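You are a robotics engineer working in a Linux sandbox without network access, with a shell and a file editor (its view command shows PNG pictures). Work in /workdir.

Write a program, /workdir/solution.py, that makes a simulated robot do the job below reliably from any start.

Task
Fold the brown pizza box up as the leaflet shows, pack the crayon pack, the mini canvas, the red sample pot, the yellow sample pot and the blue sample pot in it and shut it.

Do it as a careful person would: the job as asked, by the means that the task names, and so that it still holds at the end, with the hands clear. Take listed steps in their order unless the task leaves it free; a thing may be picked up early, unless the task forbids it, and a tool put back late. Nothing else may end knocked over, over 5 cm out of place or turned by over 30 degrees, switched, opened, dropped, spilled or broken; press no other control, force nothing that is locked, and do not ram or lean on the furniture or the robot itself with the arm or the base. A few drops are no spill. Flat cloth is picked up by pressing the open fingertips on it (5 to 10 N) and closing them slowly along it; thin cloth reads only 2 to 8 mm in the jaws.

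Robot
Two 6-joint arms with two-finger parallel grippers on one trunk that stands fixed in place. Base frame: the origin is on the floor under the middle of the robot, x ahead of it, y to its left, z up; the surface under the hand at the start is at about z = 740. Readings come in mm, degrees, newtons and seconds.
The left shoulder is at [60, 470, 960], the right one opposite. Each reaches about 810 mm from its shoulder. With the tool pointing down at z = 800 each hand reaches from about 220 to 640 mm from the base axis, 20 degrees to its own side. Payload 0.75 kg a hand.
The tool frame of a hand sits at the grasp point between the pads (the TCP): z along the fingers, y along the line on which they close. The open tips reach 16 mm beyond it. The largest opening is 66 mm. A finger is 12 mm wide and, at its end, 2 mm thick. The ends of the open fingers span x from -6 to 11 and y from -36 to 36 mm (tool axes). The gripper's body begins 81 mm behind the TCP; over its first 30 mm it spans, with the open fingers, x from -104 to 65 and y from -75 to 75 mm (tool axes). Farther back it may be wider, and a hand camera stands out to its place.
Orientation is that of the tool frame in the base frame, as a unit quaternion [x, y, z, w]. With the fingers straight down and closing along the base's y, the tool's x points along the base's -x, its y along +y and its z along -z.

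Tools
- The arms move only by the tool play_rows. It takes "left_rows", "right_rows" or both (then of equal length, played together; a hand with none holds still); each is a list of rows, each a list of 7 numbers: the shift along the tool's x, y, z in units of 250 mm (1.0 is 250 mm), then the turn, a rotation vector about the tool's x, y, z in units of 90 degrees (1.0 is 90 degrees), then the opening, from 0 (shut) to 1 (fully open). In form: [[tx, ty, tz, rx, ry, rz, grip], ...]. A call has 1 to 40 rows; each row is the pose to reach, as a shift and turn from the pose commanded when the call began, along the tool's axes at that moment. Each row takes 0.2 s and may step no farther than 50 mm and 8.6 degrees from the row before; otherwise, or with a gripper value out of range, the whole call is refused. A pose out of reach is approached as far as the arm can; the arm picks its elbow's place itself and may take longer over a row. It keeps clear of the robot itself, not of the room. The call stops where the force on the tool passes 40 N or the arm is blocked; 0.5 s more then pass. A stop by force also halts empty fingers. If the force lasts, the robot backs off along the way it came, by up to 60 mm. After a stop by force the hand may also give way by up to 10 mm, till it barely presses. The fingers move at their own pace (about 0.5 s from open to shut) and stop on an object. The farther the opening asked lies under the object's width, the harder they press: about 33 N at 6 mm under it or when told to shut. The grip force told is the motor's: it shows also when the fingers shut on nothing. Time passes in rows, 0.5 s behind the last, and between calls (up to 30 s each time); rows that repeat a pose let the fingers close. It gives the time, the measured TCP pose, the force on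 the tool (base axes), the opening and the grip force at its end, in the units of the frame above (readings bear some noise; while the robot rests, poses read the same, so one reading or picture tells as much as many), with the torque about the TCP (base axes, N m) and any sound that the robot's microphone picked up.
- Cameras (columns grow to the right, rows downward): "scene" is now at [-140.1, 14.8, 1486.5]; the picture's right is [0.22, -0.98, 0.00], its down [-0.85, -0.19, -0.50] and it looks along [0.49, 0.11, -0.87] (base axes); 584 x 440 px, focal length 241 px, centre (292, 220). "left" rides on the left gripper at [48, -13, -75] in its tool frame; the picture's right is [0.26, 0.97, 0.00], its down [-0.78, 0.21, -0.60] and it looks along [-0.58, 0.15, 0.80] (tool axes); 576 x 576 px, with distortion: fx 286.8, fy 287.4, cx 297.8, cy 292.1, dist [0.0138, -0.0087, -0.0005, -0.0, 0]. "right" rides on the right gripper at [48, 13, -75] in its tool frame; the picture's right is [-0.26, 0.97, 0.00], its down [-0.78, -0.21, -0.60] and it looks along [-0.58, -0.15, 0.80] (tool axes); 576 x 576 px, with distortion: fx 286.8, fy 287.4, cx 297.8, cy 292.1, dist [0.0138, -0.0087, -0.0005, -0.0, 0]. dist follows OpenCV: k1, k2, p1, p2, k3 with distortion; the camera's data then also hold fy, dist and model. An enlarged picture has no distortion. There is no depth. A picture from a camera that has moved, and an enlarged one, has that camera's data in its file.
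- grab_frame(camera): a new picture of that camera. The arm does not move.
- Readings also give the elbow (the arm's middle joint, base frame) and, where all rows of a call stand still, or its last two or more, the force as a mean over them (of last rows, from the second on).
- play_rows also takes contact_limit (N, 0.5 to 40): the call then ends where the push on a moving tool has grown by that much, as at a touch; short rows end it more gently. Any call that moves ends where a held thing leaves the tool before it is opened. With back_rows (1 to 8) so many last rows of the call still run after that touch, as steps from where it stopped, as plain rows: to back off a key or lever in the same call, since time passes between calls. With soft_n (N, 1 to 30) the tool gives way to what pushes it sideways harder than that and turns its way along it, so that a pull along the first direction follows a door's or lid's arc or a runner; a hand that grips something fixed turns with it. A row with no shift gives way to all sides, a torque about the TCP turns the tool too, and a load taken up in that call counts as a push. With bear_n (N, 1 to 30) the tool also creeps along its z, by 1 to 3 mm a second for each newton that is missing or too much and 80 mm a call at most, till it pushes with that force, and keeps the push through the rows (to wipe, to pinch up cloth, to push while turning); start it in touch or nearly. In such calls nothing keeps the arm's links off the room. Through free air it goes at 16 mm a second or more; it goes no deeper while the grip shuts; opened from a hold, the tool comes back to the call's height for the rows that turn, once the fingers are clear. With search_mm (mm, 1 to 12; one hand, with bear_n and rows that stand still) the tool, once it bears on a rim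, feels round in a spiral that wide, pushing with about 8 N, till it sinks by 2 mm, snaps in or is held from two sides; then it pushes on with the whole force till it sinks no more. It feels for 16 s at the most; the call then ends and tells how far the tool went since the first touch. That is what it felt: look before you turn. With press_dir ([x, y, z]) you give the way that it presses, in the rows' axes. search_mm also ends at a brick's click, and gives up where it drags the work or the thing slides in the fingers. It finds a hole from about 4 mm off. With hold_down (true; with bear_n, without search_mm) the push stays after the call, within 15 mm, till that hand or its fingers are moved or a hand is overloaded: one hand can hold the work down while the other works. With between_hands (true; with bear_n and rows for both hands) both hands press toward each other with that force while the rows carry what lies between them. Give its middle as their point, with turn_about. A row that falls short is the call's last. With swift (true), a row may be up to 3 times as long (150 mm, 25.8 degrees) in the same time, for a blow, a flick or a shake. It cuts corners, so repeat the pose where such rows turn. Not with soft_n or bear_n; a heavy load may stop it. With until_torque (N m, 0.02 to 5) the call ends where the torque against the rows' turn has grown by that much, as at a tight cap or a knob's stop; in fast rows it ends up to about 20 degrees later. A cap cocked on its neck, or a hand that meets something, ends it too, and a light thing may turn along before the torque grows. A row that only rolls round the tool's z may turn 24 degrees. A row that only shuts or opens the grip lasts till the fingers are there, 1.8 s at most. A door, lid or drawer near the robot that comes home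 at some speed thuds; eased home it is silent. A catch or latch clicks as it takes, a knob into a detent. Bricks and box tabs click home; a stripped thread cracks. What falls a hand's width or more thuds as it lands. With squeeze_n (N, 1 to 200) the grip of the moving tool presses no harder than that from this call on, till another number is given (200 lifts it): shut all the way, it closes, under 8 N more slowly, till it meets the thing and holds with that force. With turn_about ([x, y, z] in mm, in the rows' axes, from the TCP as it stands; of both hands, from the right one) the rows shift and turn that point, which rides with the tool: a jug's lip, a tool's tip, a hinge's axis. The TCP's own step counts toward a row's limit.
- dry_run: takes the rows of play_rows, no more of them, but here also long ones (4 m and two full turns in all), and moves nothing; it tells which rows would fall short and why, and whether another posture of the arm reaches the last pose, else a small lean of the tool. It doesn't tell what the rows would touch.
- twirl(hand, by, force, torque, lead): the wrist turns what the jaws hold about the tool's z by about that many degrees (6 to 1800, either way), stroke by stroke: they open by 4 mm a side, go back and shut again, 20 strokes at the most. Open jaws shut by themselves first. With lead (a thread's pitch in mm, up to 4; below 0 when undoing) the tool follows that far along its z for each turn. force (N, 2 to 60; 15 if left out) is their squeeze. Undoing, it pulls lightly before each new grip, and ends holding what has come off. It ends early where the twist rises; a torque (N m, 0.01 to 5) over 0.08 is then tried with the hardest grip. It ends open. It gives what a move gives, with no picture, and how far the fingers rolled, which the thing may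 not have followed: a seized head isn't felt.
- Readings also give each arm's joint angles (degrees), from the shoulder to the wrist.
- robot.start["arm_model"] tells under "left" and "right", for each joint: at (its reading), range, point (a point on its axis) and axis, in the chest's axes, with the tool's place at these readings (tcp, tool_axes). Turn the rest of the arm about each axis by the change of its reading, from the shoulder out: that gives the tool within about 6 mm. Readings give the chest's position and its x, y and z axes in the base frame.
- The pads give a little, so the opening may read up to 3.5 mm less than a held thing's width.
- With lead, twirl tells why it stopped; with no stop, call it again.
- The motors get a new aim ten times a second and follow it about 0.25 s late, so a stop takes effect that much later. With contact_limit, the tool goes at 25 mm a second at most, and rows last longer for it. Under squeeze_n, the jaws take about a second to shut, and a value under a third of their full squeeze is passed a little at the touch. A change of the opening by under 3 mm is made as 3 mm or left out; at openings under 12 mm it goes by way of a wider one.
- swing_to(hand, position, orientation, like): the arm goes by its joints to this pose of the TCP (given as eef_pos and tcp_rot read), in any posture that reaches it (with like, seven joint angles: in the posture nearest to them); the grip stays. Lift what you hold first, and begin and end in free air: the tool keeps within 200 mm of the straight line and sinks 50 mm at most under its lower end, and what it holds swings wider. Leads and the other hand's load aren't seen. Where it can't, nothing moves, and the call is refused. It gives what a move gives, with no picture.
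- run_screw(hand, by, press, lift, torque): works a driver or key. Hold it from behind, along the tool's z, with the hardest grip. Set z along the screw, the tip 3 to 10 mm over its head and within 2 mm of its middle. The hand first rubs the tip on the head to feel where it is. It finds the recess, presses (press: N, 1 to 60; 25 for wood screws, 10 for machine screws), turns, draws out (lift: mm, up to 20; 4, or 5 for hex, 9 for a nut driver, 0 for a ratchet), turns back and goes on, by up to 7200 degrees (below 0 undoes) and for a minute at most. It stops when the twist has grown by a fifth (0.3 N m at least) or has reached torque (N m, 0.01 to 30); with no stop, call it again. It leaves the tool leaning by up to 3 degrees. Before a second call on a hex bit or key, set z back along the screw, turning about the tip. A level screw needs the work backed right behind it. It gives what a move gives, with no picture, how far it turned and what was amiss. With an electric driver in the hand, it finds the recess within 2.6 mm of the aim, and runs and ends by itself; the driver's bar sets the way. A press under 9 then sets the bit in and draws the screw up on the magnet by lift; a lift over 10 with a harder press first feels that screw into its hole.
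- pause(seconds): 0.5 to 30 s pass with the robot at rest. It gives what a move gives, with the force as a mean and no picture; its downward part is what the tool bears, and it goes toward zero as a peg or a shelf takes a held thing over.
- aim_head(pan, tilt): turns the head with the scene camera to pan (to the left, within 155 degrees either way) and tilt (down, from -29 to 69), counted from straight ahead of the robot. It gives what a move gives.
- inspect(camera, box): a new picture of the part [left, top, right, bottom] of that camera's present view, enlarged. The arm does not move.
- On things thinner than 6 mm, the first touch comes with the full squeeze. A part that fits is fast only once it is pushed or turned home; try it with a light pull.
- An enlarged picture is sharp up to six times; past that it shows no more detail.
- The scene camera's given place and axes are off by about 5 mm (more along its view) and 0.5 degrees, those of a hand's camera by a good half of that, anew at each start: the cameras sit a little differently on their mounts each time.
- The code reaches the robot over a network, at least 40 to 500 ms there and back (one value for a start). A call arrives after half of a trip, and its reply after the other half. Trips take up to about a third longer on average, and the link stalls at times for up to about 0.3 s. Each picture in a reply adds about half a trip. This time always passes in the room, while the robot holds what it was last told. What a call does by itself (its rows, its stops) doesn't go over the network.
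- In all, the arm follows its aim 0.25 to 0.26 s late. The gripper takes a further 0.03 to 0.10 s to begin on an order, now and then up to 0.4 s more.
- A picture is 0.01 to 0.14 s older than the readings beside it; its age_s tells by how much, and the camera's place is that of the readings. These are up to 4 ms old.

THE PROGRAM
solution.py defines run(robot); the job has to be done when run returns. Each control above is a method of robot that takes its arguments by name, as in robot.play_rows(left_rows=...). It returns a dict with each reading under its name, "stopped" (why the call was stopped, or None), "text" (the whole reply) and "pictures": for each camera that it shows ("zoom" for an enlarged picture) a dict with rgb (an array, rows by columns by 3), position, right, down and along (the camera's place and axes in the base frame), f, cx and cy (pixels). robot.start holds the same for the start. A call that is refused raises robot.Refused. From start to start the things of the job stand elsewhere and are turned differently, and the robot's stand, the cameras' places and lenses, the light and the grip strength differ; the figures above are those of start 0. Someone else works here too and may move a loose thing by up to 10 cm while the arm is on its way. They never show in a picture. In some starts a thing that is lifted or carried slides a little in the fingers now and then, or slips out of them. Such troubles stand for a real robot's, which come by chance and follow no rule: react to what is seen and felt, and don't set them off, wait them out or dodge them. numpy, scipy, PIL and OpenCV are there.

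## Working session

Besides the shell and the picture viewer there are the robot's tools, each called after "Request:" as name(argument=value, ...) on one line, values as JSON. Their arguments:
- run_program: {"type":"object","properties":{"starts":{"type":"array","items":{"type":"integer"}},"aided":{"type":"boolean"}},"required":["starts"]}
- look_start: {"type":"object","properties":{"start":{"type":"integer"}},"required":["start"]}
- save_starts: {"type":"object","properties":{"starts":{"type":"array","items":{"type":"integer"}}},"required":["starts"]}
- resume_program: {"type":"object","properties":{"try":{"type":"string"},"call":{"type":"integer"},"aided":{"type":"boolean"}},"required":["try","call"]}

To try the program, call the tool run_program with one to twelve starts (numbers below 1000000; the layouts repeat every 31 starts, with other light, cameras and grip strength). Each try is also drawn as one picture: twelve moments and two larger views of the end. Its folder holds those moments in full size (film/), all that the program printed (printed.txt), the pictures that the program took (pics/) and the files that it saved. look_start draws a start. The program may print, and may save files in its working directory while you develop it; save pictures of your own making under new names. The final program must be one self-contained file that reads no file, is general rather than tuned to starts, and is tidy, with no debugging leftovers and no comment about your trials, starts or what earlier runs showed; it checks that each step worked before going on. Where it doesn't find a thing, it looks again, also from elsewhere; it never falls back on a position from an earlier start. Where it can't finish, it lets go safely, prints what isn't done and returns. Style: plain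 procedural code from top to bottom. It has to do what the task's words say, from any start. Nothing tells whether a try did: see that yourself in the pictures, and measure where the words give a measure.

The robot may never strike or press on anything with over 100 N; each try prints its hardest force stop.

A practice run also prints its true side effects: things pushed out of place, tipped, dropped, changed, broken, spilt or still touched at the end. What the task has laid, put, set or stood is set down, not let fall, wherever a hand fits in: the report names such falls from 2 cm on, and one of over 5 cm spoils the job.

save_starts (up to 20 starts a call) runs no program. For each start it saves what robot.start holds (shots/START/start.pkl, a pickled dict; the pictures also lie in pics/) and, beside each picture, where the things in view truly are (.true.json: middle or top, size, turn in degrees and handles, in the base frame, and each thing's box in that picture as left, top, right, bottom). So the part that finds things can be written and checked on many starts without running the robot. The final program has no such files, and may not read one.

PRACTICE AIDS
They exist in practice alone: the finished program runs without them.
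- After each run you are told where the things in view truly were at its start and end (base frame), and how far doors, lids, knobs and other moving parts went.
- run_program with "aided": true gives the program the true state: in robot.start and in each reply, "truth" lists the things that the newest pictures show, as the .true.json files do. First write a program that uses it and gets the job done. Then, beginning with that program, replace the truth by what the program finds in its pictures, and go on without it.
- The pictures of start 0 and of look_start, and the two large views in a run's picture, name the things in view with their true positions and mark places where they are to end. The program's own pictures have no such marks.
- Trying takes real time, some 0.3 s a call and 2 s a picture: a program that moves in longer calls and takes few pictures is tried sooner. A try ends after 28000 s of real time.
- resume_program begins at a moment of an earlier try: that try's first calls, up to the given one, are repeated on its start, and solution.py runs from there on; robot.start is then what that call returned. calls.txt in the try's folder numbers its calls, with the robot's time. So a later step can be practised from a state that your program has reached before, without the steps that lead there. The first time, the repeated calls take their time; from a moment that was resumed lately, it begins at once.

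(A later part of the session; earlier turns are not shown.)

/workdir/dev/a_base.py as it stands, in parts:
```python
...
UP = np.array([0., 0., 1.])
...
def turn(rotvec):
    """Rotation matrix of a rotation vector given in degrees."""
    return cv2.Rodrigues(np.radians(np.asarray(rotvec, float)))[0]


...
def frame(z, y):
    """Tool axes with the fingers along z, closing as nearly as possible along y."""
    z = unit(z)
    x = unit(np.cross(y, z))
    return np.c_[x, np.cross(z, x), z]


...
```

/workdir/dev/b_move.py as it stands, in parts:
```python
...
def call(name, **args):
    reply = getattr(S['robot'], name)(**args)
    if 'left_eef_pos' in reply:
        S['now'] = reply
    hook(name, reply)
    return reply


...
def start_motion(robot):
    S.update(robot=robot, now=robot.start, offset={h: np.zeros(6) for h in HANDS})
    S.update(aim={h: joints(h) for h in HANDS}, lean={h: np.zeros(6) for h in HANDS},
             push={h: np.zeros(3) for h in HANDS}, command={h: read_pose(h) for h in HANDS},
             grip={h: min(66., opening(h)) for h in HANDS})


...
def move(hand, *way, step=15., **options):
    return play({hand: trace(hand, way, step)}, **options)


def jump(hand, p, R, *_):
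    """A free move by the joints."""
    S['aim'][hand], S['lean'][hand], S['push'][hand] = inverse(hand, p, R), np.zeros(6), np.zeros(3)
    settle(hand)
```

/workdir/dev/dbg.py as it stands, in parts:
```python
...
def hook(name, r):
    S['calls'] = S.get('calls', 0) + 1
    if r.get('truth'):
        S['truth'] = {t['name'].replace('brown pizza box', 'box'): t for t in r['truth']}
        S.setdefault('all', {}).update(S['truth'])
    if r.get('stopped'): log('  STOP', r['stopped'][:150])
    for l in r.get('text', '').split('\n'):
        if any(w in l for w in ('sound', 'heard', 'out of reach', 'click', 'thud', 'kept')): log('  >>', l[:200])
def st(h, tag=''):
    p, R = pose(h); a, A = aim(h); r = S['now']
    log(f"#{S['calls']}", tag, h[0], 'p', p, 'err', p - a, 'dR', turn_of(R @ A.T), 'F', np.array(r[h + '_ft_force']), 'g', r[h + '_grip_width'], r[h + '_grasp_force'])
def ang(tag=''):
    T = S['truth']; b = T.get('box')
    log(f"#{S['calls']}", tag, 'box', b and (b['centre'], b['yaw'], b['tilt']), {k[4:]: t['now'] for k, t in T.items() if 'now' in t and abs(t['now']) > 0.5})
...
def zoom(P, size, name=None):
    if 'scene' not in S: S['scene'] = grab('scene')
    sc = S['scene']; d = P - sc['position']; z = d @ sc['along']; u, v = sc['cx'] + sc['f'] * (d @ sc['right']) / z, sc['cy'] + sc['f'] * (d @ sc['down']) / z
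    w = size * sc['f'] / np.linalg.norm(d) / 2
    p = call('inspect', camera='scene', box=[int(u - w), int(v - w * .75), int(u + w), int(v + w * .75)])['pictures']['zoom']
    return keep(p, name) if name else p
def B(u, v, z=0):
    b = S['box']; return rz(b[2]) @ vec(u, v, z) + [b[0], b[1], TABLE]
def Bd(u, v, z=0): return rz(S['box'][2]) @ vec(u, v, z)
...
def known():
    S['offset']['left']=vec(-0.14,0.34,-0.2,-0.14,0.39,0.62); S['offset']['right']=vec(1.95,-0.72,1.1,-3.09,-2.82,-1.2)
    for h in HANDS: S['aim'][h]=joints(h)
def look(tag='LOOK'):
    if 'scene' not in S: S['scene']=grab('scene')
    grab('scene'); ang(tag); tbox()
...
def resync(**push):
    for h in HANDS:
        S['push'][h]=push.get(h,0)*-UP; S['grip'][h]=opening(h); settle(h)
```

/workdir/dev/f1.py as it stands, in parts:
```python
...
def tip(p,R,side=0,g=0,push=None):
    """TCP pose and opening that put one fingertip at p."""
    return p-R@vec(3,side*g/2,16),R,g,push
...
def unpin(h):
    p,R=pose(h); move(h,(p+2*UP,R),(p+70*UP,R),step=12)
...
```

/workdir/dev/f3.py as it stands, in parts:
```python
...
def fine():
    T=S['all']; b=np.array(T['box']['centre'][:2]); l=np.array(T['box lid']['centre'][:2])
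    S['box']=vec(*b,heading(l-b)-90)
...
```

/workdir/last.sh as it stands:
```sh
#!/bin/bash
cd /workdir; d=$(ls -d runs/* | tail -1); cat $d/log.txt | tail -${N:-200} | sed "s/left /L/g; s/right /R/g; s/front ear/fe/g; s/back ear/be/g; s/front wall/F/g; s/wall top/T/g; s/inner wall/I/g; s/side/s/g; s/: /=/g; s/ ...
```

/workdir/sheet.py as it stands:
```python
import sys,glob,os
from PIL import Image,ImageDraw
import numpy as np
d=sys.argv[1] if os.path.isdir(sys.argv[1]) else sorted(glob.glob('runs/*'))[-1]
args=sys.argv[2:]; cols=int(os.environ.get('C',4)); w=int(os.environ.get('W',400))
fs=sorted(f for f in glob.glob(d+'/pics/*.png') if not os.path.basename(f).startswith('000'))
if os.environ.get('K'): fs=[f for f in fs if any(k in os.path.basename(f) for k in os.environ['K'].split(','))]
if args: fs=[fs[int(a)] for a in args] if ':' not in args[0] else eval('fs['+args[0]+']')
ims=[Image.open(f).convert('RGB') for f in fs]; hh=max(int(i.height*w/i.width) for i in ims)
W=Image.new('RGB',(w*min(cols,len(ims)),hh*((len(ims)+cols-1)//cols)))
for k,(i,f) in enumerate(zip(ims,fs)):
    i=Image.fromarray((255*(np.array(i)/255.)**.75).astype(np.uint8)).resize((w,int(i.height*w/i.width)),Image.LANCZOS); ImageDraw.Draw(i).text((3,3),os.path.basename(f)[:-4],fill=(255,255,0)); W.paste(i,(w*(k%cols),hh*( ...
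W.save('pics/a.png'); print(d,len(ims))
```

```bash
cd /workdir; cat dev/b_move.py dev/dbg.py
```

```text
# ---------------------------------------------------------------- motion

def call(name, **args):
    reply = getattr(S['robot'], name)(**args)
    if 'left_eef_pos' in reply:
        S['now'] = reply
    hook(name, reply)
    return reply


def read_pose(hand):
    now = S['now']
    return np.array(now[hand + '_eef_pos'], float), Rotation.from_quat(now[hand + '_tcp_rot']).as_matrix()


def read_joints(hand):
    return np.delete(np.array(S['now'][hand + '_joint angles'], float), 2)


def joints(hand):
    """The joint angles as they are believed truly to be."""
    return read_joints(hand) + S['offset'][hand]


def pose(hand):
    return forward(hand, joints(hand))


def aim(hand):
    return forward(hand, S['aim'][hand])


def opening(hand):
    return S['now'][hand + '_grip_width']


def start_motion(robot):
    S.update(robot=robot, now=robot.start, offset={h: np.zeros(6) for h in HANDS})
    S.update(aim={h: joints(h) for h in HANDS}, lean={h: np.zeros(6) for h in HANDS},
             push={h: np.zeros(3) for h in HANDS}, command={h: read_pose(h) for h in HANDS},
             grip={h: min(66., opening(h)) for h in HANDS})


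def command_for(hand, q, lean, push=np.zeros(3)):
    """The pose to command so that the joints stand at q while the fingertips exert the push."""
    middle, half = friction_band(hand, q)
    points, axes, p, R = chain(hand, q)
    torque = (np.cross(p + 16 * R[:, 2] - points, push) * axes).sum(1) / 1000
    return forward(hand, q - S['offset'][hand] + middle + half * lean + torque / STIFFNESS)


def trace(hand, way, step=15.):
    """Joint angles, openings and pushes along straight lines through (place, axes, opening, push) points."""
    q, grip, push = S['aim'][hand], S['grip'][hand], S['push'][hand]
    p0, R0 = forward(hand, q)
    steps = []
    for point in way:
        p, R, g, f = [old if new is None else new
                      for old, new in zip((p0, R0, grip, np.zeros(3)), tuple(point) + (None,) * 3)]
        swing = turn_of(R0.T @ R)
        n = max(1, int(np.ceil(max(np.linalg.norm(p - p0) / step, np.linalg.norm(swing) / min(5.5, step / 2.5),
                                   np.linalg.norm(f - push) / 6) - 1e-6)))
        for t in np.arange(1, n + 1) / n:
            new = inverse(hand, p0 + t * (p - p0), R0 @ turn(t * swing), q[4] < 0)
            if joint_room(new) < 0 or abs(new - q).max() > 40:
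                raise GiveUp('the %s arm cannot follow its way' % hand)
            q = new
            steps.append((q, grip + t * (g - grip), push + t * (f - push)))
        p0, R0, grip, push = p, R, g, f
    return steps


def commands(hand, track, length, rest):
    """Poses to command along a joint track, each joint led by its friction."""
    q, lean = S['aim'][hand], S['lean'][hand]
    track = track + [track[-1]] * (length - len(track) + (2 if rest else 0))
    result = []
    for i, (new, grip, push) in enumerate(track):
        lean = np.clip(lean + (new - q) / 0.12, -1, 1) * (i < length + 1)
        q = new
        result.append(command_for(hand, q, lean, push) + (grip, q, lean, push))
    return result


def rows_to(hand, poses):
    """Rows from the pose last commanded, with steps put in where the first pose is far off."""
    p0, R0 = S['command'][hand]
    return [np.r_[R0.T @ (p - p0) / 250, turn_of(R0.T @ R) / 90, np.clip(g / 66, 0, 1)].tolist() for p, R, g, *_ in poses]


def play(tracks, rest=True, **options):
    """Play joint tracks. Returns why it was stopped, if it was."""
    length = max(len(t) for t in tracks.values())
    todo = {h: commands(h, t, length, rest) for h, t in tracks.items()}
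    for attempt in range(40):
        count = min(40, len(todo[next(iter(todo))]))
        if count == 0:
            return None
        reply = call('play_rows', **{h + '_rows': rows_to(h, todo[h][:count]) for h in todo}, **options)
        why = reply['stopped']
        row = re.search(r'row (\d+)', why or '')
        done = min(count, int(row.group(1))) if row else count
        for h in todo:
            p, R, S['grip'][h], S['aim'][h], S['lean'][h], S['push'][h] = todo[h][done - 1]
            S['command'][h] = p, R
            todo[h] = todo[h][done:]
        if why:
            harmless = 'held thing' in why and not S.get('carrying')
            for h in HANDS:
                if h in todo and not harmless:
                    S['aim'][h], S['lean'][h], S['push'][h] = joints(h), np.zeros(6), np.zeros(3)
                settle(h)
            if not harmless:
                return why
    return 'stopped too often'


def settle(hand):
    """Command the hand's aim as an absolute pose."""
    q = S['aim'][hand]
    place, axes = command_for(hand, q, S['lean'][hand], S['push'][hand])
    call('swing_to', hand=hand, position=place.tolist(), orientation=Rotation.from_matrix(axes).as_quat().tolist(),
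         like=np.insert(q - S['offset'][hand], 2, 0).tolist())
    S['command'][hand] = place, axes


def move(hand, *way, step=15., **options):
    return play({hand: trace(hand, way, step)}, **options)


def jump(hand, p, R, *_):
    """A free move by the joints."""
    S['aim'][hand], S['lean'][hand], S['push'][hand] = inverse(hand, p, R), np.zeros(6), np.zeros(3)
    settle(hand)


import pickle, builtins
np.set_printoptions(precision=1, suppress=True, linewidth=200)
_LOG = []
def log(*a):
    if not _LOG: _LOG.append(open('log.txt', 'a'))
    builtins.print(*a, file=_LOG[0], flush=True)
def hook(name, r):
    S['calls'] = S.get('calls', 0) + 1
    if r.get('truth'):
        S['truth'] = {t['name'].replace('brown pizza box', 'box'): t for t in r['truth']}
        S.setdefault('all', {}).update(S['truth'])
    if r.get('stopped'): log('  STOP', r['stopped'][:150])
    for l in r.get('text', '').split('\n'):
        if any(w in l for w in ('sound', 'heard', 'out of reach', 'click', 'thud', 'kept')): log('  >>', l[:200])
def st(h, tag=''):
    p, R = pose(h); a, A = aim(h); r = S['now']
    log(f"#{S['calls']}", tag, h[0], 'p', p, 'err', p - a, 'dR', turn_of(R @ A.T), 'F', np.array(r[h + '_ft_force']), 'g', r[h + '_grip_width'], r[h + '_grasp_force'])
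def ang(tag=''):
    T = S['truth']; b = T.get('box')
    log(f"#{S['calls']}", tag, 'box', b and (b['centre'], b['yaw'], b['tilt']), {k[4:]: t['now'] for k, t in T.items() if 'now' in t and abs(t['now']) > 0.5})
def keep(pic, name):
    pickle.dump(dict(pic=pic, r={k: v for k, v in S['now'].items() if k != 'pictures'}, truth=S.get('truth')), open(name + '.pkl', 'wb'))
    return pic
def grab(c, name=None):
    p = call('grab_frame', camera=c)['pictures'][c]
    return keep(p, name) if name else p
def zoom(P, size, name=None):
    if 'scene' not in S: S['scene'] = grab('scene')
    sc = S['scene']; d = P - sc['position']; z = d @ sc['along']; u, v = sc['cx'] + sc['f'] * (d @ sc['right']) / z, sc['cy'] + sc['f'] * (d @ sc['down']) / z
    w = size * sc['f'] / np.linalg.norm(d) / 2
    p = call('inspect', camera='scene', box=[int(u - w), int(v - w * .75), int(u + w), int(v + w * .75)])['pictures']['zoom']
    return keep(p, name) if name else p
def B(u, v, z=0):
    b = S['box']; return rz(b[2]) @ vec(u, v, z) + [b[0], b[1], TABLE]
def Bd(u, v, z=0): return rz(S['box'][2]) @ vec(u, v, z)
def tbox():
    b = S['all']['box']; S['box'] = vec(b['centre'][0], b['centre'][1], b['yaw'])
def known():
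    S['offset']['left']=vec(-0.14,0.34,-0.2,-0.14,0.39,0.62); S['offset']['right']=vec(1.95,-0.72,1.1,-3.09,-2.82,-1.2)
    for h in HANDS: S['aim'][h]=joints(h)
def look(tag='LOOK'):
    if 'scene' not in S: S['scene']=grab('scene')
    grab('scene'); ang(tag); tbox()
def A(name): return S['all']['box '+name]['now']
def resync(**push):
    for h in HANDS:
        S['push'][h]=push.get(h,0)*-UP; S['grip'][h]=opening(h); settle(h)
```

```bash
cd /workdir; cat dev/f1.py dev/f2.py dev/f3.py; echo ------; cat dev/e15.py
```

```text
sin=lambda a:np.sin(np.radians(a)); cos=lambda a:np.cos(np.radians(a))
def tip(p,R,side=0,g=0,push=None):
    """TCP pose and opening that put one fingertip at p."""
    return p-R@vec(3,side*g/2,16),R,g,push
def away(h,p): return unit((p-shoulder(h))*[1,1,0])
def pin(h,c,tilt=30,force=18,toward=None):
    r=away(h,c) if toward is None else toward
    R=frame(sin(tilt)*r-cos(tilt)*UP,r*(1 if h=='right' else -1))
    jump(h,*tip(c+70*UP,R)); move(h,tip(c+12*UP,R),tip(c-1*UP,R),tip(c-1*UP,R,push=-force*UP),step=8,squeeze_n=200); st(h,'pin')
def unpin(h):
    p,R=pose(h); move(h,(p+2*UP,R),(p+70*UP,R),step=12)
def drag(h,goal,at=(0,30)):
    c=B(*at); pin(h,c,0,12); p,R=aim(h)
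    d=vec(goal[0]-S['box'][0],goal[1]-S['box'][1],0)
    move(h,(p+d*1.04,R,0,-12*UP+4*unit(d)),step=8); unpin(h); look()
def plough(h,H,n,L,s,lean=8,top=155,N=5,skew=0):
    R=turn(np.cross(UP,n)*-lean)@frame(-UP*cos(skew)+Bd(0,-1)*sin(skew),s*n)
    def at(x,z,f=None): return tip(H+x*n+z*UP,R,-s,66,f)
    def arc(a,r,f=None): return at(-r*cos(a),r*sin(a),f)
    jump(h,*at(-L-8,40)); move(h,at(-L-8,10),at(-L-8,-2,-2*UP),step=6); st(h,'down')
    move(h,at(-L,-2,-2*UP+n),at(-L+2,-2,-2*UP+N*n),step=3); st(h,'edge'); ang()
    for a in(10,25,45):
        move(h,arc(a,L-2,N*(cos(a)*n-sin(a)*UP)),step=4); st(h,f'arc{a}'); ang()
    for x,z in((-20,36),(0,36),(18,30),(30,20),(-36*cos(top),36*sin(top)+2)):
        move(h,at(x,z),step=6); st(h,f'{x,z}'); ang()
    move(h,at(18,30),at(-20,40),at(-25,65),step=10); look()
def insist(h,point,most=14,times=3):
    """Lean on until the hand has got to the point."""
    p,R,g=point[:3]; extra=np.zeros(3)
    for k in range(times):
        extra=extra+p-pose(h)[0]; extra*=min(1,most/max(1e-6,np.linalg.norm(extra)))
        move(h,(p+extra,R,g),step=4)
def over(h,H,n,s,skew,top=152):
    R=frame(-UP*cos(skew)+Bd(0,-1)*sin(skew),s*n)
    def at(x,z,f=None): return tip(H+x*n+z*UP,R,-s,66,f)
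    jump(h,*at(-28,80)); move(h,at(-28,38),at(0,36),at(18,30),at(-34*cos(top),34*sin(top)+1),step=8)
    insist(h,at(-34*cos(top),34*sin(top)+1)); st(h); ang('over')
    move(h,at(18,30),at(-20,38),at(-20,80),step=12); ang('rest')
def ear(h,su,sv,s,skew=22,end=22):
    O=B(91*su,92.2*sv); a=Bd(-su,0); b=Bd(0,-sv)
    R=frame(-UP*cos(skew)+b*sin(skew),s*a)
    def outer(x,y,g,z=13): return tip(O+x*a+y*b+z*UP,R,-s,g)
    def inner(x,y,g,z=13): return tip(O+x*a+y*b+z*UP,R,s,g)
    jump(h,*outer(-27,-45,66,75)); move(h,outer(-27,-45,66,70),outer(-27,-45,66))
    for w in(outer(0,-47,66),outer(18,-43,60),outer(33,-30,55),outer(42,-10,30),outer(42,-10,0),inner(42,-10,60),inner(42,12,49),inner(32,30,36),inner(end,40,end+1.5)):
        move(h,w,step=8); ang()
    st(h); call('pause',seconds=3); zoom(O,250)
    move(h,inner(32,30,40),inner(42,12,50),inner(42,-12,55),inner(42,-12,55,75),step=12); look()
WATCH=('front wall','top','inner','right front ear','right side')
def ang(tag=''):
    T = S['all']; b = T.get('box')
    log(f"#{S['calls']}", tag, (b['centre'][:2], b['yaw'], b['tilt']), {k[4:]: t['now'] for k, t in T.items() if 'now' in t and any(w in k for w in WATCH)})
def sidelift(h,H,n,m,r,w,s,N=8,top=48,follow=.2,grow=12):
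    """n: inward across the hinge, m: the way of the push along the hinge, w: half width"""
    ax=np.cross(UP,n)
    def at(a,out=0,dz=0,f=None):
        R=turn(ax*a*follow)@turn(np.cross(UP,m)*-np.interp(a,[12,40],[6,6+grow]))@frame(-UP,s*m)
        return tip(H+r*(-cos(a)*n+sin(a)*UP)-(w+out)*m+dz*UP,R,-s,66,f)
    jump(h,*at(0,6,30)); move(h,at(0,6,6),at(0,6,-1,-5*UP),step=6)
    move(h,at(0,0,0,-3*UP+2*m),at(0,0,0,-2*UP+N*m),at(0,0,0,N*m),step=3); st(h,'edge'); ang()
    for a in(1,14,24,33,40,top):
        move(h,at(a,0,0,N*m+1.5*(cos(a)*UP+sin(a)*n)),step=4,rest=False); ang(a)
    st(h); call('pause',seconds=2)
    move(h,at(top,14),at(top,14,50)); look()
def steer(h,point,guess=None,gain=.6,most=16,near=2.0,times=3,step=6):
    """Go to a point against a load, learning the push that it takes."""
    p,R,g=point[:3]; f=S['push'][h] if guess is None else guess
    for k in range(times):
        why=move(h,(p,R,g,f),step=step)
        miss=p+16*R[:,2]-(pose(h)[0]+16*pose(h)[1][:,2])
        if why or np.linalg.norm(miss)<near: break
        f=f+gain*miss; f*=min(1,most/np.linalg.norm(f))
    return why
def raise_flap(h,H,n,L,s,skew_dir,skew,top,lean=5.5,N=9,name=None):
    ax=np.cross(UP,n); R0=frame(-UP*cos(skew)+skew_dir*sin(skew),s*n)
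    def at(x,z,f=None,t=lean): return tip(H+x*n+z*UP,turn(ax*-t)@R0,-s,66,f)
    def arc(a,r,f=None): return at(-r*cos(a),r*sin(a),f,max(0,lean-.5*a) if a>99 else lean-.0*a)
    for k in range(4):
        jump(h,*at(-L-7,35)); move(h,at(-L-7,8),at(-L-7,-1,-5*UP),step=6)
        move(h,at(-L,0,-3*UP+2*n),at(-L,0,-2*UP+N*n),at(-L,0,N*n),step=3); st(h,'edge')
        move(h,*[arc(a,L,N*(cos(a)*n-sin(a)*UP)*np.interp(a,[16,45],[1,.5])+1.5*UP) for a in(2,8,16,30,45)],step=4); ang('lift')
        if A(name)>25: break
        move(h,at(-L-12,40)); look()
    r=L-14
    move(h,at(-20,r,None,2),at(0,r,None,0),at(r*.5,r*.85,None,0),at(-r*cos(top),r*sin(top)+1,-3*UP*(top>120),0),step=7); call('pause',seconds=2); ang('over'); st(h)
    move(h,at(r*.5,r*.85,None,0),at(-25,r+2,None,0),at(-28,80,None,0),step=10); look()
def tip_now(h,side):
    p,R=pose(h); return p+R@vec(3,side*opening(h)/2,16)
def lean_for(h,d):
    """Lead the joints' friction for a motion along d."""
    p,R=aim(h); S['lean'][h]=np.clip((inverse(h,p+d,R,S['aim'][h][4]<0)-S['aim'][h])/.02,-1,1)
def fine():
    T=S['all']; b=np.array(T['box']['centre'][:2]); l=np.array(T['box lid']['centre'][:2])
    S['box']=vec(*b,heading(l-b)-90)
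def feel_edge(h,E,n,R,side,gap=3.5):
    """Slide a fingertip over the table to the card's edge near E."""
    def at(x,z,f=None): return tip(E+x*n+z*UP,R,side,66,f)
    jump(h,*at(-gap,40)); move(h,at(-gap,12),at(-gap,4),at(-gap,-1,-3*UP),step=10); seq=[tip_now(h,side)]
    for k in range(5):
        S['aim'][h]=joints(h); p,Q=pose(h); lean_for(h,n)
        move(h,(p,Q,66,10*n-4.5*UP),step=3); seq.append(tip_now(h,side))
        if (seq[-1]-seq[-2])@n<.6 and seq[-1][2]<seq[0][2]+.5: break
    log('feel',*[np.r_[(q-E)@n,q[2]-TABLE] for q in seq])
    S['aim'][h]=joints(h); lean_for(h,n)
    return seq[-1]
def fold(h,H,n,L,s,skew_dir,skew,top,name=None,N=9,hold=2):
    ax=np.cross(UP,n); R0=frame(-UP*cos(skew)+skew_dir*sin(skew),s*n); R=turn(ax*-6)@R0
    for k in range(4):
        E=feel_edge(h,H-L*n,n,R,-s); H1=E+L*n; Q=pose(h)[1]
        def arc(a,f): return tip(H1-L*cos(a)*n+L*sin(a)*UP,Q,-s,66,f)
        move(h,arc(0,N*n-2*UP),*[arc(a,N*(cos(a)*n-sin(a)*UP)*np.interp(a,[16,45],[1,.6])+1.5*UP) for a in(2,8,16,30,45)],step=4); ang('lift')
        r=np.linalg.norm(tip_now(h,-s)-H1); log('radius',r-L)
        if A(name)>25: break
        move(h,tip(H-(L+12)*n+40*UP,R,-s,66)); look()
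    r=L-14
    def at(x,z,f=None): return tip(H1+x*n+z*UP,R0,-s,66,f)
    way=[at(-20,r),at(0,r)]+[at(-r*cos(a),r*sin(a)+1,-3*UP*(a>120)) for a in np.linspace(115,top,3)]
    move(h,*way,step=7); steer(h,way[-1],most=10); call('pause',seconds=hold); ang('over'); st(h)
    move(h,at(r*.6,r*.85),at(-25,r+2),at(-28,80),step=10); look()
------
WATCH=('lid','back wall','back ear')
def run(robot):
    start_motion(robot); hook('',robot.start); known(); resync(right=22); look(); fine()
    unpin('right'); look(); fine(); h='right'; R=frame(-UP,Bd(0,1))
    jump(h,*tip(B(0,-92.2,110),R,0,40)); move(h,tip(B(0,-92.2,70),R,0,40),tip(B(0,-92.2,26),R,0,40)); move(h,tip(B(0,-92.2,26),R,0,0),squeeze_n=200); move(h,tip(B(0,-92.2,26),R,0,0,-10*UP)); st(h); look()
    h='left'; H=B(0,94.6); n=Bd(0,-1); ax=np.cross(UP,n); m=Bd(1,0)
    R0=turn(ax*-28)@turn(np.cross(UP,m)*-15)@frame(-UP,-m)
    def held(a,g,up=0): 
        Q=turn(ax*a); return tip(H+Q@(-170*n-93*m+15*UP-up*R0[:,2]),Q@R0,0,g)
    jump(h,*held(0,50,80)); move(h,held(0,50,50),held(0,50)); move(h,held(0,0)); ang('grip'); st(h)
    move(h,*[held(a,0) for a in(10,20,30,40,50,58)]); call('pause',seconds=2); ang('up'); st(h)
    move(h,held(58,50)); ang('let go'); move(h,held(58,50,50)); look(); zoom(B(0,150,50),500)
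    R0=frame(-UP,-m)
    def at(x,z,t): return tip(H+x*n+z*UP,turn(ax*-t)@R0)
    jump(h,*at(-290,160,48)); move(h,at(-280,25,48),at(-205,25,48)); ang('under')
    for a in (20,35,50,70,86):
        move(h,at(-205*cos(a)-5*sin(a),205*sin(a)-5*cos(a),48)); ang(a)
    def lid(a,t,f=None): return at(150*sin(a)-5*cos(a),53+150*cos(a)+5*sin(a),t)[:3]+(f,)
    for a in (15,):
        move(h,lid(a,45)); ang(a)
    p,R=aim('right'); move('right',(p,R,40)); move('right',(p+60*UP,R,40),(p+60*UP-60*Bd(0,1),R,0)); pin('right',B(0,-101),force=3,tilt=35,toward=Bd(0,1))
    for a in (30,45,60,70,75,80,85,90):
        move(h,lid(a,np.interp(a,[30,80],[45,25]))); ang(a); st(h)
        if a in(60,75): zoom(B(0,0,50),400)
    move(h,lid(90,25,-8*UP)); ang('press'); st(h)
    move(h,at(150,120,25)); unpin('right'); look(); call('pause',seconds=20); look(); zoom(B(0,0,50),400)
```

```bash
cd /workdir; ls runs/052_start1 runs/052_start1/film runs/052_start1/pics; cat runs/052_start1/log.txt | cut -c1-260; ls pics; cat dev/e13.py; cat dev/e11.py; cat dev/e7.py
```

```text
runs/052_start1:
calls.txt
film
film.png
log.txt
pics
printed.txt
solution.py

runs/052_start1/film:
00_851s.png
01_852s.png
02_852s.png
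03_853s.png
04_856s.png
05_863s.png
06_863s.png
07_879s.png
08_923s.png
09_944s.png
10_944s.png
11_944s.png

runs/052_start1/pics:
517_zoom.json
517_zoom.png
520_scene.json
520_scene.png
521_scene.json
521_scene.png
523_scene.json
523_scene.png
528_scene.json
528_scene.png
536_scene.json
536_scene.png
537_zoom.json
537_zoom.png
555_zoom.json
555_zoom.png
558_zoom.json
558_zoom.png
565_scene.json
565_scene.png
567_scene.json
567_scene.png
568_zoom.json
568_zoom.png
#5 LOOK ([360.0, -29.0], -12.0, 0) {'back wall': -0.1, 'lid flap': 99.7, 'lid': 0.2, 'right back ear': 88.9, 'left back ear': 87.4, 'right lid wing': 63.5, 'left lid wing': 68.9}
#7 LOOK ([359.0, -29.0], -12.0, 0) {'back wall': -0.0, 'lid flap': 99.7, 'lid': 0.0, 'right back ear': 88.9, 'left back ear': 87.4, 'right lid wing': 63.5, 'left lid wing': 68.9}
#11  r p [ 341.8 -118.8  782.6] err [-0.3  0.9  0.6] dR [ 0. -0.  0.] F [2.1 2.8 9.8] g 5.3 33.2
#12 LOOK ([360.0, -27.0], -12.0, 0) {'back wall': -0.0, 'lid flap': 99.6, 'lid': 0.0, 'right back ear': 88.8, 'left back ear': 87.3, 'right lid wing': 63.5, 'left lid wing': 68.9}
#15 grip ([359.0, -27.0], -12.0, 0) {'back wall': -0.1, 'lid flap': 99.6, 'lid': 0.0, 'right back ear': 88.8, 'left back ear': 87.3, 'right lid wing': 63.5, 'left lid wing': 73.2}
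#15  l p [322.5 260.2 769.8] err [ 0.4 -1.5  2.6] dR [-0. -1. -1.] F [ 1.2 -0.2  3.5] g 1.9 33.0
#17 up ([359.0, -27.0], -12.0, 1) {'back wall': 49.5, 'lid flap': 99.6, 'lid': 7.0, 'right back ear': 88.8, 'left back ear': 87.2, 'right lid wing': 63.5, 'left lid wing': 75.4}
#17  l p [300.2 157.8 907.8] err [0.5 1.5 0.8] dR [ 0.6  0.7 -1.6] F [-0.2  1.8 -0.8] g 1.6 33.2
#18 let go ([359.0, -27.0], -12.0, 0) {'back wall': 3.4, 'lid flap': 99.4, 'lid': -4.0, 'right back ear': 88.8, 'left back ear': 87.2, 'right lid wing': 63.4, 'left lid wing': 68.9}
#20 LOOK ([359.0, -27.0], -12.0, 0) {'back wall': 3.4, 'lid flap': 99.4, 'lid': -4.0, 'right back ear': 88.8, 'left back ear': 87.2, 'right lid wing': 63.4, 'left lid wing': 68.9}
#23 under ([359.0, -27.0], -12.0, 0) {'back wall': 2.3, 'lid flap': 140.1, 'lid': -3.0, 'right back ear': 88.8, 'left back ear': 87.2, 'right lid wing': 63.4, 'left lid wing': 68.9}
#24 20 ([359.0, -27.0], -12.0, 0) {'back wall': 6.7, 'lid flap': 100.1, 'lid': -1.6, 'right back ear': 88.8, 'left back ear': 87.2, 'right lid wing': 63.4, 'left lid wing': 68.8}
#25 35 ([359.0, -27.0], -12.0, 0) {'back wall': 6.7, 'lid flap': 99.8, 'lid': -1.6, 'right back ear': 88.8, 'left back ear': 87.2, 'right lid wing': 63.4, 'left lid wing': 68.8}
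#26 50 ([359.0, -27.0], -12.0, 0) {'back wall': 6.7, 'lid flap': 99.8, 'lid': -1.6, 'right back ear': 88.8, 'left back ear': 87.2, 'right lid wing': 63.4, 'left lid wing': 68.8}
#27 70 ([359.0, -27.0], -12.0, 0) {'back wall': 6.7, 'lid flap': 99.8, 'lid': -1.6, 'right back ear': 88.8, 'left back ear': 87.2, 'right lid wing': 63.4, 'left lid wing': 68.8}
#28 86 ([359.0, -27.0], -12.0, 0) {'back wall': 6.7, 'lid flap': 99.8, 'lid': -1.6, 'right back ear': 88.8, 'left back ear': 87.2, 'right lid wing': 63.4, 'left lid wing': 68.8}
#29 15 ([359.0, -27.0], -12.0, 0) {'back wall': 6.7, 'lid flap': 99.8, 'lid': -1.6, 'right back ear': 88.8, 'left back ear': 87.2, 'right lid wing': 63.4, 'left lid wing': 68.8}
  STOP stopped in row 10 (right hand): the force on the tool passed its limit at 41 N (the readings are from after the stop); the commanded pose is now the m
#35 pin r p [ 351.  -121.9  796. ] err [0.  1.  0.5] dR [ 0.2 -0.3  0.1] F [-0.2  1.2 -0.8] g 0.0 0.1
#36 30 ([373.0, 1.0], -12.0, 0) {'back wall': 5.6, 'lid flap': 99.6, 'lid': -2.0, 'right back ear': 88.8, 'left back ear': 87.2, 'right lid wing': 63.4, 'left lid wing': 68.8}
#36  l p [366.7   9.4 935.8] err [-1.1 -0.1  1.3] dR [-0.3 -0.2 -0.1] F [ 1.  -1.7  0.5] g 0.0 25.7
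#37 45 ([373.0, 1.0], -12.0, 0) {'back wall': 5.6, 'lid flap': 99.6, 'lid': -2.0, 'right back ear': 88.8, 'left back ear': 87.2, 'right lid wing': 63.4, 'left lid wing': 68.8}
#37  l p [361.4 -22.2 915.1] err [0.5 0.4 2. ] dR [-0.3  0.   0.1] F [ 1.1 -0.3 -0.2] g 0.0 25.7
#38 60 ([373.0, 1.0], -12.0, 0) {'back wall': 5.6, 'lid flap': 99.6, 'lid': -2.0, 'right back ear': 88.8, 'left back ear': 87.2, 'right lid wing': 63.4, 'left lid wing': 68.8}
#38  l p [354.  -47.4 885.6] err [-1.6  0.7  1.5] dR [-0.2 -0.1  0. ] F [ 0.1  1.1 -0.6] g 0.0 25.6
#40 70 ([373.0, 1.0], -12.0, 0) {'back wall': 5.6, 'lid flap': 99.6, 'lid': -2.0, 'right back ear': 88.8, 'left back ear': 87.2, 'right lid wing': 63.4, 'left lid wing': 68.8}
#40  l p [351.8 -60.7 863.4] err [-1.1 -0.2  1.9] dR [-0.2  0.   0.1] F [-2.   1.1 -0.8] g 0.0 25.7
#41 75 ([373.0, 1.0], -12.0, 0) {'back wall': 5.6, 'lid flap': 99.6, 'lid': -2.0, 'right back ear': 88.8, 'left back ear': 87.2, 'right lid wing': 63.4, 'left lid wing': 68.8}
#41  l p [352.1 -66.1 855. ] err [ 0.2 -0.9  5.5] dR [-0.4 -0.1  0. ] F [-3.   4.4 -0.3] g 0.0 25.9
#43 80 ([373.0, 1.0], -12.0, 0) {'back wall': 5.6, 'lid flap': 99.6, 'lid': -2.0, 'right back ear': 88.8, 'left back ear': 87.2, 'right lid wing': 63.4, 'left lid wing': 68.8}
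#43  l p [350.  -69.7 839.3] err [-1.1 -0.9  2.1] dR [-0.2 -0.1  0.1] F [ 2.1 -2.5 -0.2] g 0.0 26.2
#44 85 ([373.0, 1.0], -12.0, 0) {'back wall': 5.6, 'lid flap': 99.6, 'lid': -2.0, 'right back ear': 88.8, 'left back ear': 87.2, 'right lid wing': 63.4, 'left lid wing': 68.8}
#44  l p [350.3 -71.9 829.8] err [-0.4 -1.   5.5] dR [-0.6 -0.  -0. ] F [-3.4  5.2 -1.3] g 0.0 25.7
#45 90 ([373.0, 1.0], -12.0, 0) {'back wall': 5.6, 'lid flap': 99.6, 'lid': -2.0, 'right back ear': 88.8, 'left back ear': 87.2, 'right lid wing': 63.4, 'left lid wing': 68.8}
#45  l p [350.  -72.  811.5] err [-0.4 -0.1  0.3] dR [-0.3 -0.1  0. ] F [-1.2  0.9 -0.6] g 0.0 26.4
#46 press ([373.0, 1.0], -12.0, 0) {'back wall': 5.6, 'lid flap': 99.6, 'lid': -2.0, 'right back ear': 88.8, 'left back ear': 87.2, 'right lid wing': 63.4, 'left lid wing': 68.8}
#46  l p [349.1 -69.7 805.6] err [-1.3  2.2 -5.6] dR [ 0.5  0.2 -0.1] F [-1.9  2.4  1.2] g 0.0 25.8
#49 LOOK ([373.0, 1.0], -12.0, 0) {'back wall': 5.6, 'lid flap': 99.6, 'lid': -2.0, 'right back ear': 88.8, 'left back ear': 87.2, 'right lid wing': 63.4, 'left lid wing': 68.8}
#51 LOOK ([373.0, 1.0], -12.0, 0) {'back wall': 5.6, 'lid flap': 99.6, 'lid': -2.0, 'right back ear': 88.8, 'left back ear': 87.2, 'right lid wing': 63.4, 'left lid wing': 68.8}
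a.png
b.png
leaf.png
leaf2.png
m0.png
m12.png
m24.png
rect.png
WATCH=('lid','back wall','back ear')
def run(robot):
    start_motion(robot); hook('',robot.start); known(); resync(right=22); look(); fine()
    h='left'
    fold(h,B(-87.5,215),Bd(1,0),44,-1,Bd(0,-1),0,125,name='left lid wing'); fine()
    H=B(0,328.8); n=Bd(0,-1); s=-1; R0=frame(-UP,s*n); r=32
    def at(x,z,f=None): return tip(H+x*n+z*UP,R0,-s,66,f)
    jump(h,*at(-35,80)); move(h,at(-35,30),at(0,30),at(20,24),at(30,12,-3*UP),at(33,4,-6*UP),step=7); call('pause',seconds=3); ang('flat'); st(h)
    move(h,at(20,28),at(-25,32),at(-28,80),step=10); look(); zoom(B(0,200),450)
WATCH=('front wall','top','inner','front ear',' side')
def run(robot):
    start_motion(robot); hook('',robot.start); known(); resync(left=18); look()
    h='right'; s=1
    H=B(0,-94.6); n=Bd(0,1)
    ax=np.cross(UP,n)
    def inn(x,z,g,t,f=None): return tip(H+x*n+z*UP,turn(ax*-t)@frame(-UP,s*n),s,g,None if f is None else f[0]*n+f[1]*UP)
    def rel():
        p,R=pose(h); g=opening(h); a=p+R@vec(3,s*g/2,16)-H; b=p+R@vec(3,-s*g/2,16)-H; f=S['push'][h]
        log('     in',np.r_[a@n,a[2]],'out',np.r_[b@n,b[2]],'ff',np.r_[f@n,f[2]],S['now'][h+'_grasp_force'],'Lz',S['now']['left_ft_force'][2])
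    rel()
    for w in((44,40,54,25,(0,-3)),(40,25,47,15,(0,-3)),(32,14,37,6,(0,-3)),(25,7,29,0,(0,-3)),(16,7,18,0,(0,-1)),(9,8,10,0,(0,0)),(5.5,8,3,0,(0,0)),(5.5,7,6,0,(0,-15))):
        move(h,inn(*w),step=6); ang(w[:2]); rel()
    zoom(H,300)
    move(h,inn(15,14,25,0)); move(h,inn(15,80,25,0)); st(h); look(); zoom(B(0,0),400)
def run(robot):
    start_motion(robot); hook('',robot.start); known(); look()
    h='left'
    jump(h,vec(400,150,900),DOWN)
    jump('right',aim('right')[0]+60*UP,aim('right')[1])
    pin('right',B(0,-75),force=20); look()
    ear(h,1,1,-1); ear(h,-1,1,1)
    unpin('right'); jump('right',vec(380,-150,900),DOWN)
    pin('left',B(0,60),force=15,tilt=20,toward=Bd(0,-1)); look()
    ear('right',1,-1,1); ear('right',-1,-1,-1)
    zoom(B(0,0,20),400)
```

View /workdir/start0/pics/000_scene.png

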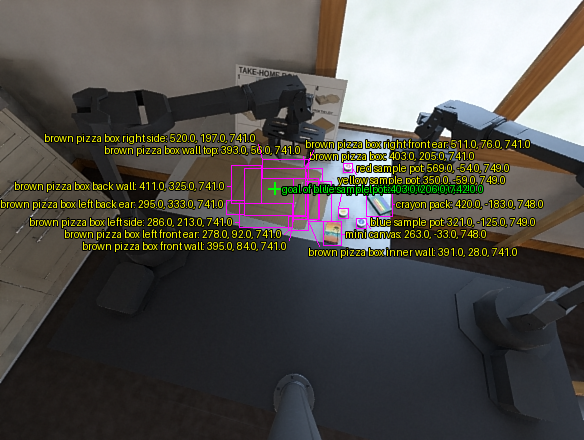

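View /workdir/pics/leaf2.png

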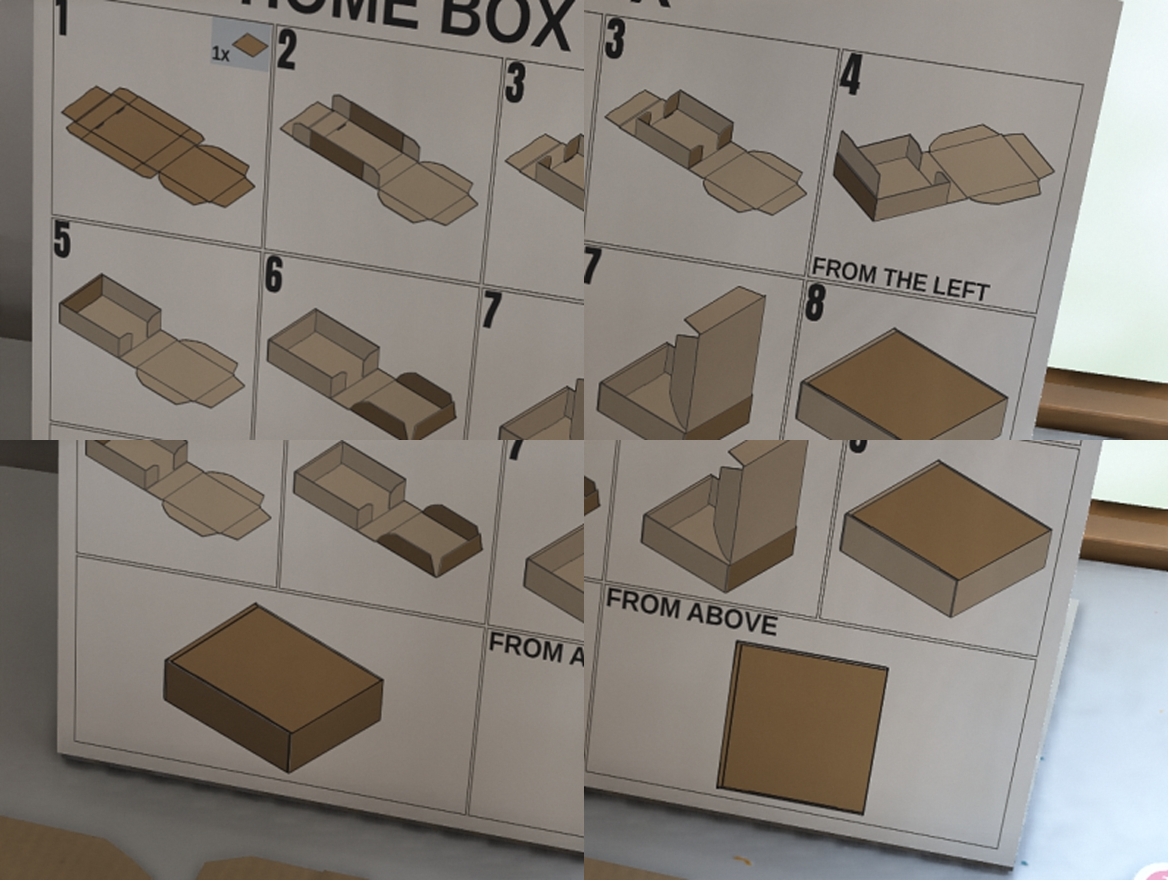

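View /workdir/runs/052_start1/pics/537_zoom.png

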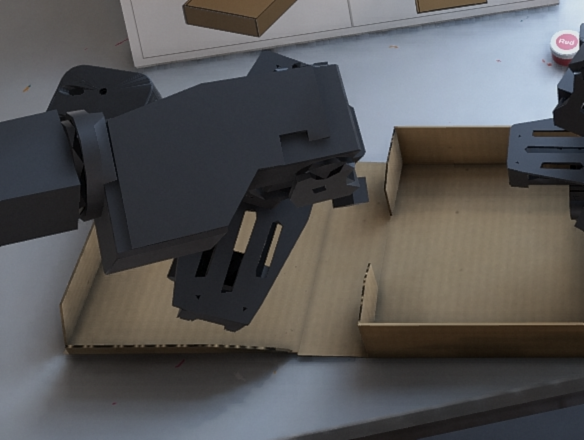

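```bash
cd /workdir; grep -n "HALF" -A12 dev/flat.py | head -40
cat > dev/e16.py <<'EOF'
WATCH=('lid','back wall','back ear')
def crease(h,H,n,s,z=12,hold=2):
    R0=frame(-UP,s*n)
    def at(x,z,f=None): return tip(H+x*n+z*UP,R0,-s,66,f)
    jump(h,*at(-35,80)); move(h,at(-35,30),at(0,30),at(20,24),at(30,16,-3*UP),at(33,z,-3*UP),step=7); call('pause',seconds=hold); ang('flat'); st(h)
    move(h,at(20,28),at(-25,32),at(-28,80),step=10); look()
def run(robot):
    start_motion(robot); hook('',robot.start); known(); resync(right=22); look(); fine()
    crease('left',B(-87.5,265),Bd(1,0),-1); crease('left',B(87.5,265),Bd(-1,0),1)
    unpin('right'); look(); fine(); h='right'; R=frame(-UP,Bd(0,1))
    jump(h,*tip(B(0,-92.2,110),R,0,40)); move(h,tip(B(0,-92.2,70),R,0,40),tip(B(0,-92.2,26),R,0,40)); move(h,tip(B(0,-92.2,26),R,0,0),squeeze_n=200); move(h,tip(B(0,-92.2,26),R,0,0,-10*UP)); st(h); look()
    h='left'; H=B(0,94.6); n=Bd(0,-1); ax=np.cross(UP,n); m=Bd(1,0)
    R0=turn(ax*-28)@frame(-UP,-m)
    def held(a,g,up=0): 
        Q=turn(ax*a); return tip(H+Q@(-170*n-87.5*m+15*UP-up*R0[:,2]),Q@R0,0,g)
    jump(h,*held(0,50,80)); move(h,held(0,50,50),held(0,50)); move(h,held(0,0)); ang('grip'); st(h)
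    move(h,*[held(a,0) for a in(10,20,30,40,50,60,70)]); call('pause',seconds=2); ang('up'); st(h)
    move(h,*[held(a,0) for a in(60,50,40,32)]); ang('down')
    move(h,held(32,50)); ang('let go'); move(h,held(32,50,50)); look(); zoom(B(0,150,50),500)
EOF
./mk.sh dev/a_base.py dev/b_move.py dev/dbg.py dev/f1.py dev/f2.py dev/f3.py dev/e16.py
```

```text
1:HALF=[(0,-201),(32.5,-201),(34.5,-203),(65.5,-203),(67.5,-201),(85,-201),(88,-151.5),None,(92.5,-150.5),(131,-150.5),(141,-131),(141,-92.2),None,(142.3,-92.2),(142.3,92.2),None,(141,92.2),(141,128.5),(131,148),(92.5,148),None,
2-      (96,152),(105,159),(114,170),(123,184),(131.5,201),(131.5,306.5),(87.5,323.5),None,(82.5,329),(71.5,373),(0,373)]
3-def flat_edges(step=4):
4-    P=[];N=[]
5-    for s in(1,-1):
6:        for a,b in zip(HALF[:-1],HALF[1:]):
7-            if a is None or b is None: continue
8-            a=np.array(a,float);b=np.array(b,float);L=np.linalg.norm(b-a)
9-            if L<6: continue
10-            d=(b-a)/L
11-            for t in np.linspace(2,L-2,max(1,int(L/step))):
12-                p=a+d*t; P.append((s*p[0],p[1],0)); N.append((s*d[1],-d[0],0))
13-    return np.array(P),np.array(N)
14-def brown(rgb):
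15-    a=cv2.GaussianBlur(rgb.astype(np.float32),(0,0),0.8)
16-    return (a[...,0]-a[...,2])/(a.sum(2)+30),a.mean(2)
17-def proj(pic,R,t,P):
18-    d=(P-t)@R; x=d[:,0]/d[:,2]; y=d[:,1]/d[:,2]
```

Request:
resume_program(try="runs/050_start1", call=448, aided=true)

```text
start 1: the program ran to its end; ended at 908 s after 31 calls; force stops 0; side effects: kit box front is still touched; kit box inner is still touched; picture: runs/053_start1/film.png
truly, at the start (base frame, mm): brown pizza box middle [380.0, 59.0, 741.0], turned -8.0 degrees; crayon pack middle [418.0, -220.0, 748.0], turned -6.0 degrees; brown pizza box inside top [380.0, 60.0, 742.0], turned -8.0 degrees; mini canvas middle [317.0, -277.0, 748.0], turned -21.0 degrees; red sample pot middle [566.0, -125.0, 749.0], turned -114.0 degrees; yellow sample pot middle [537.0, -236.0, 749.0], turned -144.0 degrees; blue sample pot middle [608.0, -263.0, 749.0], turned -45.0 degrees; brown pizza box front wall middle [362.0, -61.0, 741.0], turned to -0.0 degrees (shut 90.0, open 0.0); brown pizza box left side middle [264.0, 76.0, 741.0], turned to -0.0 degrees (shut 90.0, open 0.0); brown pizza box wall top middle [358.0, -89.0, 741.0], turned to -0.0 degrees (shut 90.0, open 0.0); brown pizza box left front ear middle [246.0, -44.0, 741.0], turned to -0.0 degrees (shut 90.0, open 0.0); brown pizza box right side middle [495.0, 42.0, 741.0], turned to 0.0 degrees (shut 90.0, open 0.0); brown pizza box inner wall middle [354.0, -116.0, 741.0], turned to -0.0 degrees (shut 90.0, open 0.0); brown pizza box back wall middle [397.0, 178.0, 741.0], turned to -0.0 degrees (shut 90.0, open 0.0); brown pizza box right front ear middle [477.0, -78.0, 741.0], turned to -0.0 degrees (shut 90.0, open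 0.0); brown pizza box left back ear middle [282.0, 195.0, 741.0], turned to 0.0 degrees (shut 90.0, open 0.0)
truly, at the end (base frame, mm): brown pizza box middle [360.0, -27.0, 741.0], turned -12.0 degrees; crayon pack middle [418.0, -220.0, 748.0], turned -6.0 degrees; brown pizza box inside top [360.0, -26.0, 742.0], turned -12.0 degrees; mini canvas middle [317.0, -277.0, 748.0], turned -21.0 degrees; red sample pot middle [566.0, -125.0, 749.0], turned -114.0 degrees; yellow sample pot middle [537.0, -236.0, 749.0], turned -144.0 degrees; blue sample pot middle [608.0, -263.0, 749.0], turned -45.0 degrees; brown pizza box wall top middle [340.0, -118.0, 793.0], turned to 92.0 degrees (shut 90.0, open 0.0); brown pizza box inner wall middle [340.0, -116.0, 767.0], turned to 88.5 degrees (shut 90.0, open 0.0); brown pizza box front wall middle [339.0, -120.0, 767.0], turned to 89.5 degrees (shut 90.0, open 0.0); brown pizza box left lid wing middle [323.0, 216.0, 804.0], turned to 89.5 degrees (shut 90.0, open 0.0); brown pizza box right side middle [449.0, -47.0, 767.0], turned to 89.3 degrees (shut 90.0, open 0.0); brown pizza box left side middle [270.0, -8.0, 767.0], turned to 89.3 degrees (shut 90.0, open 0.0); brown pizza box lid flap middle [425.0, 275.0, 828.0], turned to 99.5 degrees (shut 90.0, open 0.0); brown pizza box lid middle [409.0, 199.0, 783.0], turned to -2.1 degrees (shut 90.0, open 0.0); brown pizza box right back ear middle [441.0, 50.0, 768.0], turned to 88.8 degrees (shut 90.0, open 0.0)
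truly, parts that move: brown pizza box front wall turns from 90 (shut) to 0 (open) degrees: -0 at the start, -0 to 89.5 on the way, 89.5 at the end; brown pizza box left side turns from 90 (shut) to 0 (open) degrees: -0 at the start, -0 to 89.3 on the way, 89.3 at the end; brown pizza box wall top turns from 90 (shut) to 0 (open) degrees: -0 at the start, -0 to 92 on the way, 92 at the end; brown pizza box left front ear turns from 90 (shut) to 0 (open) degrees: -0 at the start, -0 to -0 on the way, -0 at the end; brown pizza box right side turns from 90 (shut) to 0 (open) degrees: 0 at the start, 0 to 89.3 on the way, 89.3 at the end; brown pizza box inner wall turns from 90 (shut) to 0 (open) degrees: -0 at the start, -0 to 88.5 on the way, 88.5 at the end; brown pizza box back wall turns from 90 (shut) to 0 (open) degrees: -0 at the start, -0.7 to 68.1 on the way, 17.9 at the end; brown pizza box right front ear turns from 90 (shut) to 0 (open) degrees: -0 at the start, -0 to -0 on the way, -0 at the end
```

```bash
cd /workdir; ./last.sh
```

```text
#5 LOOK ([360, -29.0], -12, 0) {back wall=-0.1, lid flap=99.7, lid=0.2, Rbe=88.9, Lbe=87.4, Rlid wing=63.5, Llid wing=68.9}
#8 flat ([360, -29.0], -12, 0) {back wall=-0.1, lid flap=99.7, lid=0.2, Rbe=88.9, Lbe=87.4, Rlid wing=63.5, Llid wing=160.3}
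#8 l p [391.4 239. 765.2] err [-3.8 1.4 -2.8] dR [ 0.3 0.5 -0.2] F [-1.6 -0.2 -0.1] g 66.0 0.8
#10 LOOK ([360, -29.0], -12, 0) {back wall=-0.1, lid flap=99.7, lid=0.2, Rbe=88.9, Lbe=87.4, Rlid wing=63.5, Llid wing=90.6}
#13 flat ([360, -29.0], -12, 0) {back wall=-0.1, lid flap=99.7, lid=0.2, Rbe=88.9, Lbe=87.3, Rlid wing=152.2, Llid wing=90.6}
#13 l p [440.3 227.9 770.7] err [ 3.5 -0.7 2.7] dR [-0.6 -0.8 0. ] F [1.2 0.7 1.9] g 66.0 1.0
#15 LOOK ([360, -29.0], -12, 0) {back wall=-0.1, lid flap=99.7, lid=0.2, Rbe=88.9, Lbe=87.3, Rlid wing=85.8, Llid wing=90.6}
#17 LOOK ([360, -29.0], -12, 0) {back wall=-0.1, lid flap=99.7, lid=0.1, Rbe=88.9, Lbe=87.3, Rlid wing=85.8, Llid wing=90.6}
#21 r p [ 343.2 -119.2 784.5] err [-0.4 0.6 2.5] dR [ 0.3 -0.1 -0.1] F [ 1.9 2.5 15.6] g 5.3 32.3
#22 LOOK ([360, -27.0], -12, 0) {back wall=-0.1, lid flap=99.6, lid=0, Rbe=88.8, Lbe=87.2, Rlid wing=85.8, Llid wing=90.6}
#25 grip ([359, -27.0], -12, 0) {back wall=-0.7, lid flap=99.6, lid=0.3, Rbe=88.8, Lbe=87.2, Rlid wing=85.8, Llid wing=90.0}
#25 l p [331.7 259.7 765.6] err [ 0.2 -0.2 -2.1] dR [-0.1 0.1 -0.2] F [ 1. 0.5 -0.2] g 0.9 33.0
#27 up ([360, -27.0], -13, 0) {back wall=68.1, lid flap=99.5, lid=1.9, Rbe=88.8, Lbe=88.4, Rlid wing=85.8, Llid wing=90.6}
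#27 l p [302.9 118.9 918.6] err [ 1.4 0.4 -0.1] dR [ 0.1 -0. 0.1] F [ 0.3 -1.6 0.4] g 0.9 33.0
#28 down ([360, -27.0], -12, 0) {back wall=31.2, lid flap=99.5, lid=0.3, Rbe=88.8, Lbe=88, Rlid wing=85.8, Llid wing=89.5}
#29 let go ([360, -27.0], -12, 0) {back wall=17.9, lid flap=99.5, lid=-2.1, Rbe=88.8, Lbe=88, Rlid wing=85.8, Llid wing=89.5}
#31 LOOK ([360, -27.0], -12, 0) {back wall=17.9, lid flap=99.5, lid=-2.1, Rbe=88.8, Lbe=88, Rlid wing=85.8, Llid wing=89.5}
runs/053_start1 9
479 908.4 s inspect
```

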